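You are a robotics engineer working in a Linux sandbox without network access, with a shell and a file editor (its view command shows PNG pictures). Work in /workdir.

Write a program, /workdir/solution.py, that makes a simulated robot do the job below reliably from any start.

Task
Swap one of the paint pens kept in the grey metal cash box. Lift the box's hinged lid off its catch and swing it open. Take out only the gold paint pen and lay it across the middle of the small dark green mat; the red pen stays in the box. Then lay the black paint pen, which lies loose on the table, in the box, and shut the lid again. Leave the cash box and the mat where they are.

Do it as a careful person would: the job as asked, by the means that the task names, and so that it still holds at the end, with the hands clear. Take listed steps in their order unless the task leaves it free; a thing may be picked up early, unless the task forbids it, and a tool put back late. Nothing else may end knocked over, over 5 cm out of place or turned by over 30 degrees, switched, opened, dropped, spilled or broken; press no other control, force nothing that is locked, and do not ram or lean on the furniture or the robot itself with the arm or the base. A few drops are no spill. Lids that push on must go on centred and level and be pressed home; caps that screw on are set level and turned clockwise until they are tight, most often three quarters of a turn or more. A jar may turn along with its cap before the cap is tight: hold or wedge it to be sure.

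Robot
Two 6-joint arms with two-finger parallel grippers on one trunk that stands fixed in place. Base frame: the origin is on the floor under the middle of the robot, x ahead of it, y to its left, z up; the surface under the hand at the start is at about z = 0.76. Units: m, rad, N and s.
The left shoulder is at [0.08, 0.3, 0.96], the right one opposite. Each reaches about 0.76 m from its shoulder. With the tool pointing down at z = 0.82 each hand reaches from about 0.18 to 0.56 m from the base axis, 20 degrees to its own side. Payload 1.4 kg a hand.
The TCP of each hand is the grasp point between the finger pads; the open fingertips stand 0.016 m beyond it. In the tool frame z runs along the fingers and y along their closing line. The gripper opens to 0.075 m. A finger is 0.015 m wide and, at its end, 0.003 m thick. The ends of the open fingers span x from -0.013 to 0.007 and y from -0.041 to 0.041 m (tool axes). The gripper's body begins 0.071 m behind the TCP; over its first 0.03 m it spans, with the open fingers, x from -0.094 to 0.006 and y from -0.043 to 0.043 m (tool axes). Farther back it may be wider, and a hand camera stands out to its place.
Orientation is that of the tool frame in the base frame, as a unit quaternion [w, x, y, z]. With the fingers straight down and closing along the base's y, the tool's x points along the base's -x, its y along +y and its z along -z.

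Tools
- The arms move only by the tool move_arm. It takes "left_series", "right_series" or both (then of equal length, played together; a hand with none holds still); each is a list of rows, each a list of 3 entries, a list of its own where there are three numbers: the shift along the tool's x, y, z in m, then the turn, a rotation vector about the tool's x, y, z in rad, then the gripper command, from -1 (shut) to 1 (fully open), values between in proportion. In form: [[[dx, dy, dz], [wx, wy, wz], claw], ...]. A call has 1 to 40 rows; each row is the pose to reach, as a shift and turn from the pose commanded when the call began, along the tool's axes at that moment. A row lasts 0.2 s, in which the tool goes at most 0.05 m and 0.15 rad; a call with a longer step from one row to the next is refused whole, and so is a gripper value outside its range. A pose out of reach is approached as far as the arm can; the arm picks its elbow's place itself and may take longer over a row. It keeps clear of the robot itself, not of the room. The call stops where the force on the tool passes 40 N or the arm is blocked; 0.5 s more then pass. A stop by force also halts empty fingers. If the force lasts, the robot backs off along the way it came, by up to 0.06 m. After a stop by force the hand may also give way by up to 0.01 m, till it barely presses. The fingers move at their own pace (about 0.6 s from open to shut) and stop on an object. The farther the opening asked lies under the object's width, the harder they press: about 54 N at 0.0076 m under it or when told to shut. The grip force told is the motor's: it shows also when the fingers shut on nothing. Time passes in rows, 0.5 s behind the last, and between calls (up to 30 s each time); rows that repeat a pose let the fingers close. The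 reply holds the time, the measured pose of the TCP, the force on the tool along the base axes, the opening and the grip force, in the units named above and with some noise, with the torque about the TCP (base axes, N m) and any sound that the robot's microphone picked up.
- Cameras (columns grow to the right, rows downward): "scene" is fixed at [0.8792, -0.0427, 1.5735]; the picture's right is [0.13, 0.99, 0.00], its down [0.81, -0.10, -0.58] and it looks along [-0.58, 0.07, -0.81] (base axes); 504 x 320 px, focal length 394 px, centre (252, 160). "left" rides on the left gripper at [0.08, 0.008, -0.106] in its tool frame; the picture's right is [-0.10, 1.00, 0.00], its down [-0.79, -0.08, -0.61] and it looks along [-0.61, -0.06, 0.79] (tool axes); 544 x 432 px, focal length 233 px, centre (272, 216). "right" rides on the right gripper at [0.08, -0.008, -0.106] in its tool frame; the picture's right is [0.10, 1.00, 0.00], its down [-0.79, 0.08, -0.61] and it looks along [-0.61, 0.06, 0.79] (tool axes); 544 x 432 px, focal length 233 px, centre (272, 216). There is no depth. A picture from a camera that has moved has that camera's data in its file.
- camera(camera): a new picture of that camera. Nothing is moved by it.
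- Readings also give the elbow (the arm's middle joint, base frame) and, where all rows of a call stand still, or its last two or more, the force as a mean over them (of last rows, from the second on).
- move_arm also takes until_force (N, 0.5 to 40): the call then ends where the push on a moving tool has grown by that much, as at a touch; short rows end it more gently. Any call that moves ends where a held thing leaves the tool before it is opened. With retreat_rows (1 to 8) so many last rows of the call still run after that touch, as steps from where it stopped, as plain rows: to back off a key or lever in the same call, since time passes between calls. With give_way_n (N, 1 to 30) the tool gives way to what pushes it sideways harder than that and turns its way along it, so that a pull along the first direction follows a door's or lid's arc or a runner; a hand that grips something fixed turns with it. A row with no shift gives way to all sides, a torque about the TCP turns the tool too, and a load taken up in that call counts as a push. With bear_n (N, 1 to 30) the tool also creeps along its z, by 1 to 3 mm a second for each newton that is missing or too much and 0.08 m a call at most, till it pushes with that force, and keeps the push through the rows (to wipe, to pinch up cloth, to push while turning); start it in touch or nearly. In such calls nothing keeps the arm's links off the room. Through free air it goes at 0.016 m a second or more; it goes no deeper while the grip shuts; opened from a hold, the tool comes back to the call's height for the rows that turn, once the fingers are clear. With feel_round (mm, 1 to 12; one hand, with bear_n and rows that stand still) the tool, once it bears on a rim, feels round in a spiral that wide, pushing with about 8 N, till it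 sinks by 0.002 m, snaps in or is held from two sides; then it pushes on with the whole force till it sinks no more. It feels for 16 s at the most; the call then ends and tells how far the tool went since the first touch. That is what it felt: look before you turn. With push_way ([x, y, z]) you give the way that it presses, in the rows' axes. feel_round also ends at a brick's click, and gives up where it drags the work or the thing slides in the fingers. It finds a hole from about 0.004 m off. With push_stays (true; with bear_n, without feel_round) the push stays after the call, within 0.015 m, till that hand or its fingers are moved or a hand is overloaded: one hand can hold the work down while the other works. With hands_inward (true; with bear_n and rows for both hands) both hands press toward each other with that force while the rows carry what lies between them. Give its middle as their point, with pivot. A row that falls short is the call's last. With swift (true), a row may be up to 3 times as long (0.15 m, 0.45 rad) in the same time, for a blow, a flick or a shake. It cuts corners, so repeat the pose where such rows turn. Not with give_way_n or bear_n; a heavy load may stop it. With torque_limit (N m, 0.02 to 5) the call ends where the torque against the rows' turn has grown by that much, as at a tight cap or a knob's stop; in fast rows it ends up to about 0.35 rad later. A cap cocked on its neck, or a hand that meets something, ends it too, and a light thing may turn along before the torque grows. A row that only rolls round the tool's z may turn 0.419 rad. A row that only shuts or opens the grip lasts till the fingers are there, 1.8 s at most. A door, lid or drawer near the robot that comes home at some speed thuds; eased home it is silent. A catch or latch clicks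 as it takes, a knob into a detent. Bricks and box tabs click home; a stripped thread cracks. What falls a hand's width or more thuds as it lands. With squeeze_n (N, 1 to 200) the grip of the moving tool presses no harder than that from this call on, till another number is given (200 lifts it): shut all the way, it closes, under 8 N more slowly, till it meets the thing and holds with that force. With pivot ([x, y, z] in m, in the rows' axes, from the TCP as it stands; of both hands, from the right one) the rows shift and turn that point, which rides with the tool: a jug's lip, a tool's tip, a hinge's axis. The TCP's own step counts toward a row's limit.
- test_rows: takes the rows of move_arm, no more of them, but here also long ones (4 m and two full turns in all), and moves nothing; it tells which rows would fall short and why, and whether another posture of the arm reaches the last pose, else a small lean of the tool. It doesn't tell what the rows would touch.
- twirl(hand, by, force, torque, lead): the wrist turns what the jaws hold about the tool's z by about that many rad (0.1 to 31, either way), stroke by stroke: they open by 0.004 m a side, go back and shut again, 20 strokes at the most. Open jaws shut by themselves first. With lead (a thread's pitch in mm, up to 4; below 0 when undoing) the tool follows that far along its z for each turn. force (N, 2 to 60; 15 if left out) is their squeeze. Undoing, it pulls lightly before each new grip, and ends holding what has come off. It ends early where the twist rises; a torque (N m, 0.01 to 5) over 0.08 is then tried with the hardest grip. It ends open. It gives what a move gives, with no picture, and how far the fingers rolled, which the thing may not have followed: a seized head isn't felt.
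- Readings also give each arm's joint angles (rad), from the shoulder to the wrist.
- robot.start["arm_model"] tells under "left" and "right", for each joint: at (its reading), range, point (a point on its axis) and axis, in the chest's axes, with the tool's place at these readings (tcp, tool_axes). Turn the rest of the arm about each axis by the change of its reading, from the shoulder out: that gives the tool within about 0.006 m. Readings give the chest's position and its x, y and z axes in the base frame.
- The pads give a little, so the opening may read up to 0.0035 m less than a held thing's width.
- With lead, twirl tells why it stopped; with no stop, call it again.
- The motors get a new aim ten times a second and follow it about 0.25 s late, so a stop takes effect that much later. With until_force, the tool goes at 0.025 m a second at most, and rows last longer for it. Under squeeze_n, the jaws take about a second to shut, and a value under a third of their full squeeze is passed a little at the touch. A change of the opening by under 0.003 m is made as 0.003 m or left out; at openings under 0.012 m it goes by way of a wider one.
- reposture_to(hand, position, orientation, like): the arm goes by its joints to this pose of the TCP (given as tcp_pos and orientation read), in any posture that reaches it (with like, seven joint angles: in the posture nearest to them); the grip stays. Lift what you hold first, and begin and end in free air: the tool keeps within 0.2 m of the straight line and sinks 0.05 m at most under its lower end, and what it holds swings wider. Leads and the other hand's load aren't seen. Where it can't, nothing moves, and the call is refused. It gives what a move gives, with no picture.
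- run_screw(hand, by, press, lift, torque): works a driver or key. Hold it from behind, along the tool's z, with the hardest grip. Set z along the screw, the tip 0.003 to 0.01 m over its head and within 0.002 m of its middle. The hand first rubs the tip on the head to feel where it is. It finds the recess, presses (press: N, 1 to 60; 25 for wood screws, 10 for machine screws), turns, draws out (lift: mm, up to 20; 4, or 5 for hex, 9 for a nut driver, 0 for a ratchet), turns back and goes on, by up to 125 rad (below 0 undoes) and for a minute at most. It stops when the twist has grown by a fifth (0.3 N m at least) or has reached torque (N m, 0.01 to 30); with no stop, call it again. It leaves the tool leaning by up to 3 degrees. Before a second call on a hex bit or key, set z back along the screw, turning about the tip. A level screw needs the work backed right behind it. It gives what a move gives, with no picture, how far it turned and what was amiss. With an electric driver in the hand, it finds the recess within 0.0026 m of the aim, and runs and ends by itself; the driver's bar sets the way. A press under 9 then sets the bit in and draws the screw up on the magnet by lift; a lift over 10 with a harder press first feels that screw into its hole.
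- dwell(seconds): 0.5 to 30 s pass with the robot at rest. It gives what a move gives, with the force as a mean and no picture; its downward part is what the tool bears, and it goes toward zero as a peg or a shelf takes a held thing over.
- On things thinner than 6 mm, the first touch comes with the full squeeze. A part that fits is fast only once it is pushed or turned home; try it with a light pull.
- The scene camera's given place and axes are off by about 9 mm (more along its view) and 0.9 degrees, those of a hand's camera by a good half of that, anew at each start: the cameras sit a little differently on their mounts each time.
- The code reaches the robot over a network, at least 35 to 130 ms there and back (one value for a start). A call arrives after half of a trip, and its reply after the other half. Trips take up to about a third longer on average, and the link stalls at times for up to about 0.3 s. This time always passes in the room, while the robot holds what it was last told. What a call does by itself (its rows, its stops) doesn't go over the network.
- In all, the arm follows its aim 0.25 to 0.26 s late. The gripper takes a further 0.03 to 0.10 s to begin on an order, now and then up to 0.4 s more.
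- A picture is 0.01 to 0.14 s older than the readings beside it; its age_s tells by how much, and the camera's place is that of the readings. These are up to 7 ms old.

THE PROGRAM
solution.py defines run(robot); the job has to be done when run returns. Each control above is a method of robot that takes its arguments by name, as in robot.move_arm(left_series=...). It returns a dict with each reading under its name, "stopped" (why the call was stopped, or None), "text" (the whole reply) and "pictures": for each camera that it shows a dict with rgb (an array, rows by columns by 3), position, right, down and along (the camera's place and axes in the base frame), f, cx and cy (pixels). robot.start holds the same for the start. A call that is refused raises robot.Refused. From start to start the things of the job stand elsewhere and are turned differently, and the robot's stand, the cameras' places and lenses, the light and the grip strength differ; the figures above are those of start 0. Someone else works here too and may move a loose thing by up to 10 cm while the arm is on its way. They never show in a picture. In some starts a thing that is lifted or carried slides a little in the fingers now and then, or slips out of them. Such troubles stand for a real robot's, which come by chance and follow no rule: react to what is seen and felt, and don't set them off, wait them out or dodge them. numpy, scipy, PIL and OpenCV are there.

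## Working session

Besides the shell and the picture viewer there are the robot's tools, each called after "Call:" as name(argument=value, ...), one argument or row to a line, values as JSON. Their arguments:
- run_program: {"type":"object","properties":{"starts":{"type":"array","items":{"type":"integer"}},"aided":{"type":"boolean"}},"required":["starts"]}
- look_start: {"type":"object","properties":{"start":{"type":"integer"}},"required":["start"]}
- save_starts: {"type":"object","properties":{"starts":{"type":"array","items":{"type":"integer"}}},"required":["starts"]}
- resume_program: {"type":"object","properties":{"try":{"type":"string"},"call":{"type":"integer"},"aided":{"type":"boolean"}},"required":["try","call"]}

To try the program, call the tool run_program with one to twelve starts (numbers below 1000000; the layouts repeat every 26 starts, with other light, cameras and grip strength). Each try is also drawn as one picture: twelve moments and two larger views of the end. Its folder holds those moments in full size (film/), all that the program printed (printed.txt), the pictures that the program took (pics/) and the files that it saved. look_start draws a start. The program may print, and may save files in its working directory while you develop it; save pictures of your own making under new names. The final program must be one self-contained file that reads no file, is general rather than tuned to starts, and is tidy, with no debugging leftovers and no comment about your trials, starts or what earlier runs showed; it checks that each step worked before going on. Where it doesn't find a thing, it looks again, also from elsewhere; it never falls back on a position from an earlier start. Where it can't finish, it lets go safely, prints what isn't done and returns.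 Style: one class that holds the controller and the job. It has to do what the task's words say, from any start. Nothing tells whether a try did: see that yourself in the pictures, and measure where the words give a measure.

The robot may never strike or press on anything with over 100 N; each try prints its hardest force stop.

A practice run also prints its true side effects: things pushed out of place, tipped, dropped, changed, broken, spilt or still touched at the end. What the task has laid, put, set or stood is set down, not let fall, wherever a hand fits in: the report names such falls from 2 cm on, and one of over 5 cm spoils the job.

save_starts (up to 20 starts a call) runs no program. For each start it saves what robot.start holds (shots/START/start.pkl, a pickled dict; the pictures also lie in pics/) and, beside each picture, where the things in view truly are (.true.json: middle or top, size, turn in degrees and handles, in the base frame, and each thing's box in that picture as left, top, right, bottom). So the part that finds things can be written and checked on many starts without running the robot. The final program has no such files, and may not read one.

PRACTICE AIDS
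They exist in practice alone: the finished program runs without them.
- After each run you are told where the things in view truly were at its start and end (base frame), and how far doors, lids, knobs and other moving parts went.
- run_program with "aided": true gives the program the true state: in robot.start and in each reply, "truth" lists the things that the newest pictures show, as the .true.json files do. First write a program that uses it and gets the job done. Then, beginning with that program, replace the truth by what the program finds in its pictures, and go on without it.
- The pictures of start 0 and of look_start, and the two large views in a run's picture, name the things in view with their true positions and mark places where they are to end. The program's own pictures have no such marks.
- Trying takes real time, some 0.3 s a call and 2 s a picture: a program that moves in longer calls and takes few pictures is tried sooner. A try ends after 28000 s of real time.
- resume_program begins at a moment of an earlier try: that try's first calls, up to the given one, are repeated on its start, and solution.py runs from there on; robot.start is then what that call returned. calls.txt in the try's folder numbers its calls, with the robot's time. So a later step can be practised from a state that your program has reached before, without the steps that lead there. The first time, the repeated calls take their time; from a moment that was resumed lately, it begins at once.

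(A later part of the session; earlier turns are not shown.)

```bash
cd /workdir; sed -n 841,1234p solution.py
```

```text
                return True
            self.set_gap("left", 0.06)
        return False

    def rest_lid(self, angle):
        """Take the lowered lid off the right finger and set it on its catch."""
        if self.take_handle(angle):
            self.glide({"left": self.at_handle(angle + 2, lift=5.0)}, step=0.008)
        position, axes = self.pose("right")
        self.glide({"right": (position + self.box_axes @ [0, -0.085, 0.004], axes)}, step=0.02)
        self.sweep("left", lambda a: self.at_handle(a, lift=2.0), angle, 0, 2.0)

    def press_lid(self):
        """Press ever harder at the handle until the catch clicks, and take the hands clear."""
        for push in (10.0, 20.0, 32.0):
            pressing = {"left": self.at_handle(0, lift=-push)}
            self.glide(pressing, pressing, pressing, {"left": self.at_handle(0)}, step=0.012)
            if self.clicked:
                break
        self.set_gap("left", 0.04)
        self.glide({"left": self.at_handle(0, 0.05)})
        self.withdraw()

    # ------------------------------------------------------------------ planning for the pens

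    def room(self, points):
        """How far points stay from the box's walls and its open lid, the least along the last axis."""
        local = (points - self.tray[0]) @ self.tray[1]
        x, y, z = np.moveaxis(local, -1, 0)
        walls = np.hypot(np.maximum(abs(x) - 0.121, abs(y) - 0.081), np.maximum(z - 0.053, 0))
        on_lid = (local - HINGE) @ turn("x", -105) - [0, -0.086, 0.013]
        lid = np.linalg.norm(np.maximum(abs(on_lid) - [0.121, 0.083, 0.01], 0), axis=-1)
        return np.minimum(walls, lid).min(-1) - 0.003

    def other_pens(self, colour):
        """The axis of each other pen, without its rounded ends."""
        return [ends + (ends[::-1] - ends) * PEN_RADIUS / PEN
                for thing, ends in self.seen.items() if thing not in (colour, "mat")]

    def clearance(self, colour, tips, axes, gap, pen=np.zeros((0, 3))):
        """The room round the hand, and the pen in it, with the fingertips at each of these points."""
        hand = (np.r_[finger(gap, -1), finger(gap, 1), PLATE] - TIP) @ axes.T
        jaws = (np.array([[x, y, TIP[2]] for x in (-0.013, -0.003, 0.007)
                          for y in np.linspace(-1, 1, 7) * (gap / 2 + 0.003)]) - TIP) @ axes.T
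        rooms = [distance_to(ends, tips[:, None] + np.r_[jaws, pen]).min(1) - PEN_RADIUS
                 for ends in self.other_pens(colour)]
        return np.min([self.room(tips[:, None] + np.r_[hand, pen])] + rooms, axis=0)

    def mat_costs(self, tips):
        """Costs that keep the fingertips off the mat, which they would slide."""
        local = np.abs((tips - self.middle("mat")) @ turn("z", self.bearing("mat")))
        return 200 * np.maximum(0.025 - np.max(local[:, :2] - [0.025, 0.04], axis=1), 0)

    def tilts(self):
        """Tilts and their costs: a held pen stays nearly level, another is taken as it will be laid."""
        if self.holding():
            return [(0.8 * abs(change), self.tilt + change) for change in (0, -5, 5, -10, 10)]
        return [(0.6 * max(self.tilt - tilt, 0), tilt) for tilt in TILTS]

    def cheapest(self, choices):
        """Of choices (cost, fingertips, angles), the easiest in reach: fingertips, axes, angles."""
        def effort(choice):
            cost, point, (azimuth, tilt, roll) = choice
            change = np.linalg.norm(rotvec(pointing(azimuth, tilt, roll) @ self.aim["right"][1].T))
            return (cost + 0.1 * tilt + 0.15 * abs(roll) + change + 15 * min(change, 0.1)
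                    + 0.015 * angle_between(azimuth, azimuth_of(point - SHOULDER)))

        for _, point, angles in sorted(choices, key=effort):
            axes = pointing(*angles)
            high, low = (placed([*point[:2], height], axes) for height in (CARRY, TABLE - 0.01))
            if all(self.reaches("right", pose, OVER_TABLE) for pose in (high, low)) and self.permits(
                    [high] + [self.straining("right", low, torques=share * FRICTION) for share in WOBBLE[:2]]):
                return point, axes, angles
        raise RuntimeError("a pen's place is out of the right arm's reach")

    def permits(self, path):
        """Whether the right arm follows these poses without meeting the robot itself."""
        text = self.robot.test_rows(right_series=self.rows("right", path))["text"]
        return "short" not in text

    def plan_grip(self, colour):
        """Where to take a pen: near one end, and so that the closing jaws draw it off a neighbour."""
        choices = []
        for sense in (1, -1):
            first, last = self.seen[colour][::sense]
            length = np.linalg.norm(last - first)
            along = (last - first) / length
            across = np.cross(UP, along)
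            line = np.linspace(first, last, 12)
            shy = -sum(np.sign((ends.mean(0) - first) @ across) for ends in self.other_pens(colour)
                       if distance_to(ends, line).min() < 0.025)
            unseen = max(0.93 * PEN - length, 0) if sense == 1 else 0
            for stubs in (np.arange(0.012 - unseen, 0.05, 0.002), np.arange(0.055, 0.085, 0.005) - unseen):
                tips = np.r_[first[:2], self.ground(first)] + 0.003 * shy * across + np.outer(stubs, along)
                fixed = 60 * abs(stubs + unseen - STUB) + self.mat_costs(tips)
                for (cost, tilt), roll in product(self.tilts(), (0, -8, 8, -16, 16)):
                    angles = azimuth_of(along) + 3 * shy, tilt, roll
                    rooms = self.clearance(colour, tips + 0.004 * UP, pointing(*angles), PEN_GAP)
                    costs = cost + fixed - 1000 * np.minimum(rooms, 0.01)
                    choices.append((costs.min(), tips[np.argmin(costs)], angles))
        return self.cheapest(choices)

    def plan_probe(self, point, angles):
        """A free spot near a planned grip, for the shut fingers to feel the ground on."""
        shifts = np.array(list(product((0, 0.02), (-0.04, -0.032, -0.024, 0.024, 0.032, 0.04), [0])))
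        tips = point + shifts @ turn("z", angles[0]).T
        rooms = self.clearance(None, tips + 0.004 * UP, pointing(*angles), 0)
        costs = 30 * np.linalg.norm(shifts, axis=1) + self.mat_costs(tips) - 1000 * np.minimum(rooms, 0.018)
        return self.cheapest([(cost, tip, angles) for cost, tip in zip(costs, tips)])

    def pen_points(self, azimuth):
        """Points along the held pen, from the fingertips."""
        return np.outer(np.linspace(0, PEN, 15) - self.stub, turn("z", azimuth)[:, 0])

    def plan_on_mat(self):
        """Where to hold the pen for it to lie over the mat's middle, as squarely as there is room."""
        choices = []
        for aside in range(-180, 180, 10):
            azimuth = self.bearing("mat") + aside
            pen = self.pen_points(azimuth)
            point = self.middle("mat") - pen.mean(0) + 0.004 * UP
            for (cost, tilt), roll in product(self.tilts(), (0, -8, 8)):
                room = self.clearance("gold", point[None], pointing(azimuth, tilt, roll), LOOSE_GAP, pen)[0]
                choices.append((cost + 0.3 * abs((aside + 90) % 180 - 90) - 1000 * min(room, 0.012),
                                point, (azimuth, tilt, roll)))
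        return self.cheapest(choices)

    def plan_in_box(self):
        """Where to hold the pen for it to lie along the box's floor, beside the red one."""
        centre, axes = self.tray
        azimuth = azimuth_of(axes[:, 0])
        pen, sideways = self.pen_points(azimuth), np.arange(-0.06, 0.06, 0.002)
        choices = []
        for x, (cost, tilt), roll in product((-0.025, -0.015, 0.0), self.tilts(), (0, -6, 6, 12)):
            tips = centre + [[x - PEN / 2 + self.stub, y, 0.008] for y in sideways] @ axes.T
            rooms = self.clearance("black", tips, pointing(azimuth, tilt, roll), LOOSE_GAP, pen)
            costs = cost + 30 * sideways - 500 * np.minimum(rooms, 0.02)
            choices.append((costs.min(), tips[np.argmin(costs)], (azimuth, tilt, roll)))
        return self.cheapest(choices)

    # ------------------------------------------------------------------ handling the pens

    def holding(self):
        return self.claw["right"] == -1.0 and 0.006 < self.gap("right") < 0.02

    def carrying(self, colour):
        """Note that the pen is at the hand, or under it if lost; true if it is still held."""
        self.seen[colour] = self.point("right") + self.pen_points(heading(self.pose("right")[1]))[[0, -1]]
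        return self.holding()

    def over(self, point, axes, height):
        """The right hand's pose with its fingers' lowest corner at a height over the ground at a point."""
        corners = np.r_[finger(self.gap("right"), -1), finger(self.gap("right"), 1)] @ axes.T
        return np.r_[(point - axes @ TIP)[:2], self.ground(point) + height - corners[:, 2].min()], axes

    def sink(self, point, axes, height):
        """Settle at a height over a point; gives the height reached."""
        goal = self.over(point, axes, height)
        self.settle({"right": goal})
        return height + self.pose("right")[0][2] - goal[0][2]

    def touch_down(self, point, axes, height):
        """Sink by short steps from a height until the hand bears; gives the height at which it does."""
        for wanted in np.arange(height, -0.03, -0.004):
            reached = self.sink(point, axes, wanted)
            if reached > wanted + 0.004:
                return reached
        raise RuntimeError("the right hand does not find the table")

    def shift_datum(self, error):
        """Take account of the right hand's height reading too high by this much."""
        self.datum["right"] = self.datum["right"] + error * UP
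        self.aim["right"] = self.aim["right"][0] - error * UP, self.aim["right"][1]

    def line_up(self, colour, low):
        """Hover over a pen until its picture and the plan agree; gives the plan."""
        plan = self.plan_grip(colour)
        for _ in range(4):
            point, axes, _ = plan
            self.claw["right"] = claw_for(PEN_GAP)
            self.hover(point + 0.06 * UP, axes)
            if low:
                self.sink(point, axes, 0.024)
            view = self.hand_view()
            if not self.spot(colour, view, self.middle(colour), 0.1):
                break
            if self.in_tray(point):
                self.spot("red", view, self.middle("red"), 0.03)
            plan = self.plan_grip(colour)
            if alike(plan, (point, axes), 0.015 if low else 0.025):
                return plan
        return None

    def feel_ground(self, point, angles):
        """Touch the ground beside a grip, since the camera places things by their height."""
        spot, axes, _ = self.plan_probe(point, angles)
        self.claw["right"] = -0.9
        self.hover(spot + 0.05 * UP, axes)
        self.shift_datum(self.touch_down(spot, axes, 0.016))
        self.rise(TABLE + 0.05)

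    def pick_up(self, colour, plan_place):
        """Take a pen that has just been seen from above; true if it is then held clear."""
        self.tilt, self.stub = 0, STUB
        self.tilt = plan_place()[2][1]
        plan = self.line_up(colour, low=False)
        if plan:
            self.feel_ground(plan[0], plan[2])
            plan = self.line_up(colour, low=True)
        if not plan:
            return False
        point, axes, (azimuth, self.tilt, _) = plan
        self.sink(point, axes, 0.018)
        if self.sink(point, axes, 0.004) > 0.0085:
            return False
        self.set_gap("right", LOOSE_GAP, squeeze_n=20)
        self.sink(point, axes, self.touch_down(point, axes, -0.004) + 0.0005)
        self.set_gap("right", 0.0)
        self.set_gap("right", 0.0, squeeze_n=48)
        if not self.holding():
            self.set_gap("right", PEN_GAP)
            return False
        self.laid[colour] = False
        self.stub = max((point - self.seen[colour]) @ turn("z", azimuth)[:, 0])
        self.rise()
        return self.carrying(colour)

    def release(self, colour):
        """Draw the loosened fingers up off a pen that lies on the ground."""
        self.laid[colour] = self.holding()
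        self.set_gap("right", LOOSE_GAP)
        self.rise()

    def measure_stub(self, view):
        """See how far the gold pen sticks out behind the fingers."""
        lengths = np.arange(0, PEN, 0.001)
        back = -turn("z", heading(self.pose("right")[1]))[:, 0]
        line = self.point("right") - 0.002 * UP + np.outer(lengths, back)
        shows = sample(evidence(view, "gold"), project(view, line)[None])[0] > 0
        if shows.sum() > 3:
            self.stub = lengths[shows].max()

    def lay_on_mat(self):
        """Carry the gold pen over the mat, feel the mat's height, look again and lay the pen down."""
        plan, felt = self.plan_on_mat(), False
        for _ in range(8):
            point, axes, _ = plan
            self.hover(np.r_[point[:2], CARRY], axes)
            if not self.carrying("gold"):
                return
            view = self.hand_view()
            self.measure_stub(view)
            if not self.spot("mat", view, self.middle("mat"), 0.13):
                self.survey("mat")
            plan = self.plan_on_mat()
            if alike(plan, (point, axes), 0.02):
                point, axes, _ = plan
                if felt:
                    self.sink(point, axes, 0.009)
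                    self.glide({"right": self.over(point, axes, -0.001)}, step=0.005)
                    return self.release("gold")
                height, felt = self.touch_down(point, axes, 0.018), True
                self.shift_datum(height - 0.003 if self.holding() else 0)
        raise RuntimeError("the gold pen cannot be set down on the mat")

    def lay_in_box(self):
        """Carry the black pen over the box and lay it down beside the red one."""
        for _ in range(3):
            point, axes, _ = self.plan_in_box()
            self.hover(np.r_[point[:2], TABLE + 0.05], axes)
            height = self.holding() and self.touch_down(point, axes, 0.018)
            if not self.carrying("black"):
                return
            if height < 0.02:
                self.sink(point, axes, height)
                return self.release("black")
            self.rise()
            self.look_into_box()
        raise RuntimeError("the black pen cannot be set down in the box")

    # ------------------------------------------------------------------ the job

    def open_box(self):
        """Open the lid; the red pen in plain view shows that it stands open."""
        for squeeze in (15, 20, 24, 20, 26):
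            if self.release_catch(squeeze):
                self.open_lid()
                self.glide({"right": self.under_lid(55)})
                self.travel({"right": self.vantage(self.on_box(-0.04, -0.02, 0), 0.12)}, {"right": OVER_TABLE})
                view = self.look_into_box()
                if self.tray is not None:
                    self.spot("gold", view, self.box_centre, 0.1)
                    return
            self.withdraw()
        raise RuntimeError("the lid does not come open")

    def gold_offset(self):
        """Look how far the gold pen's middle lies from the mat's."""
        view = self.survey("gold")
        if self.in_tray(self.middle("gold")) or not self.spot("mat", view, self.middle("gold"), 0.05):
            return np.inf
        return np.linalg.norm((self.middle("gold") - self.middle("mat"))[:2])

    def centre_gold(self, tolerance):
        """Move the gold pen until it has been laid over the middle of the mat."""
        for attempt in range(8):
            if self.gold_offset() < tolerance + 0.0015 * attempt and (self.laid.get("gold") or attempt > 4):
                return
            if self.pick_up("gold", self.plan_on_mat):
                self.lay_on_mat()
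        raise RuntimeError("the gold pen does not get onto the middle of the mat")

    def take_out_gold(self):
        self.survey("black")
        self.survey("mat")
        self.centre_gold(0.008)

    def put_in_black(self):
        """Move the black pen until it has been laid in the box, with the red one."""
        self.look_into_box()
        for attempt in range(8):
            self.survey("black")
            if self.in_tray(self.seen["black"], 0.006) and (self.laid.get("black") or attempt > 4):
                return
            if self.pick_up("black", self.plan_in_box):
                self.lay_in_box()
        raise RuntimeError("the black pen does not get into the box")

    def shut_box(self):
        """Lower the lid and press it home; its catch is heard to take."""
        self.look_into_box()
        self.shift_datum(-self.datum["right"][2])
        self.travel({"right": self.under_lid(55)}, {"right": BEFORE_BOX})
        self.clicked = False
        self.rest_lid(self.lower_lid())
        self.press_lid()
        if not self.clicked:
            self.locate_box()
            self.clear_view()
            self.take_handle(0)
            self.press_lid()
        if not self.clicked:
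            raise RuntimeError("the lid's catch has not clicked")

    def slide_back(self):
        """If the levering has slid the box noticeably, take it back between the hands."""
        if np.linalg.norm(self.home - self.box_centre) < SLID:
            return
        self.close_in(0.056)
        if self.touch_walls():
            self.clamp((8, 0, 0))
            self.box_centre = self.box_centre + 1.25 * (self.home - self.box_centre)
            self.clamp((8, 0, 0), (8, 0, 0), (0, 0, 0))
        self.glide(self.beside_box(0.04, 0.06), step=0.015)
        self.withdraw()

    def withdraw(self):
        """Draw both hands back along their fingers and take them to rest."""
        self.glide({hand: (position - 0.04 * axes[:, 2] + 0.03 * UP, axes)
                    for hand, (position, axes) in self.aim.items()})
        self.claw = {hand: 1.0 for hand in HANDS}
        self.travel(self.rest, {hand: OVER_TABLE for hand in HANDS})

    def let_go(self):
        """Set a held pen down where it is and take the hands clear."""
        self.set_gap("left", 0.04)
        if self.holding():
            self.touch_down(self.point("right"), self.pose("right")[1], self.point("right")[2] - TABLE)
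            self.set_gap("right", LOOSE_GAP)
        if self.pose("right")[1][2, 2] < -0.8:
            self.rise()
        self.withdraw()

    def swap(self):
        steps = [("find the fingers in the hand's camera", self.sight_fingers),
                 ("open the cash box", self.open_box),
                 ("lay the gold pen across the mat", self.take_out_gold),
                 ("lay the black pen in the box", self.put_in_black),
                 ("see that the gold pen still lies there", lambda: self.centre_gold(0.014)),
                 ("shut the lid", self.shut_box),
                 ("see that the box stands where it stood", self.slide_back)]
        for index, (_, step) in enumerate(steps):
            try:
                step()
            except (RuntimeError, self.robot.Refused) as trouble:
                print(f"Stopped: {trouble}. Not done:", "; ".join(name for name, _ in steps[index:]))
                with suppress(RuntimeError, self.robot.Refused):
                    self.let_go()
                return
        print("The gold pen lies across the mat, the black pen is in the box and the lid is shut.")


def run(robot):
    PenSwap(robot).swap()
```

```bash
cd /workdir; cp solution.py dev/final_v2.py; md5sum solution.py
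```

```text
8990b016b26b7246919a5d9cb98a33e2  solution.py
```

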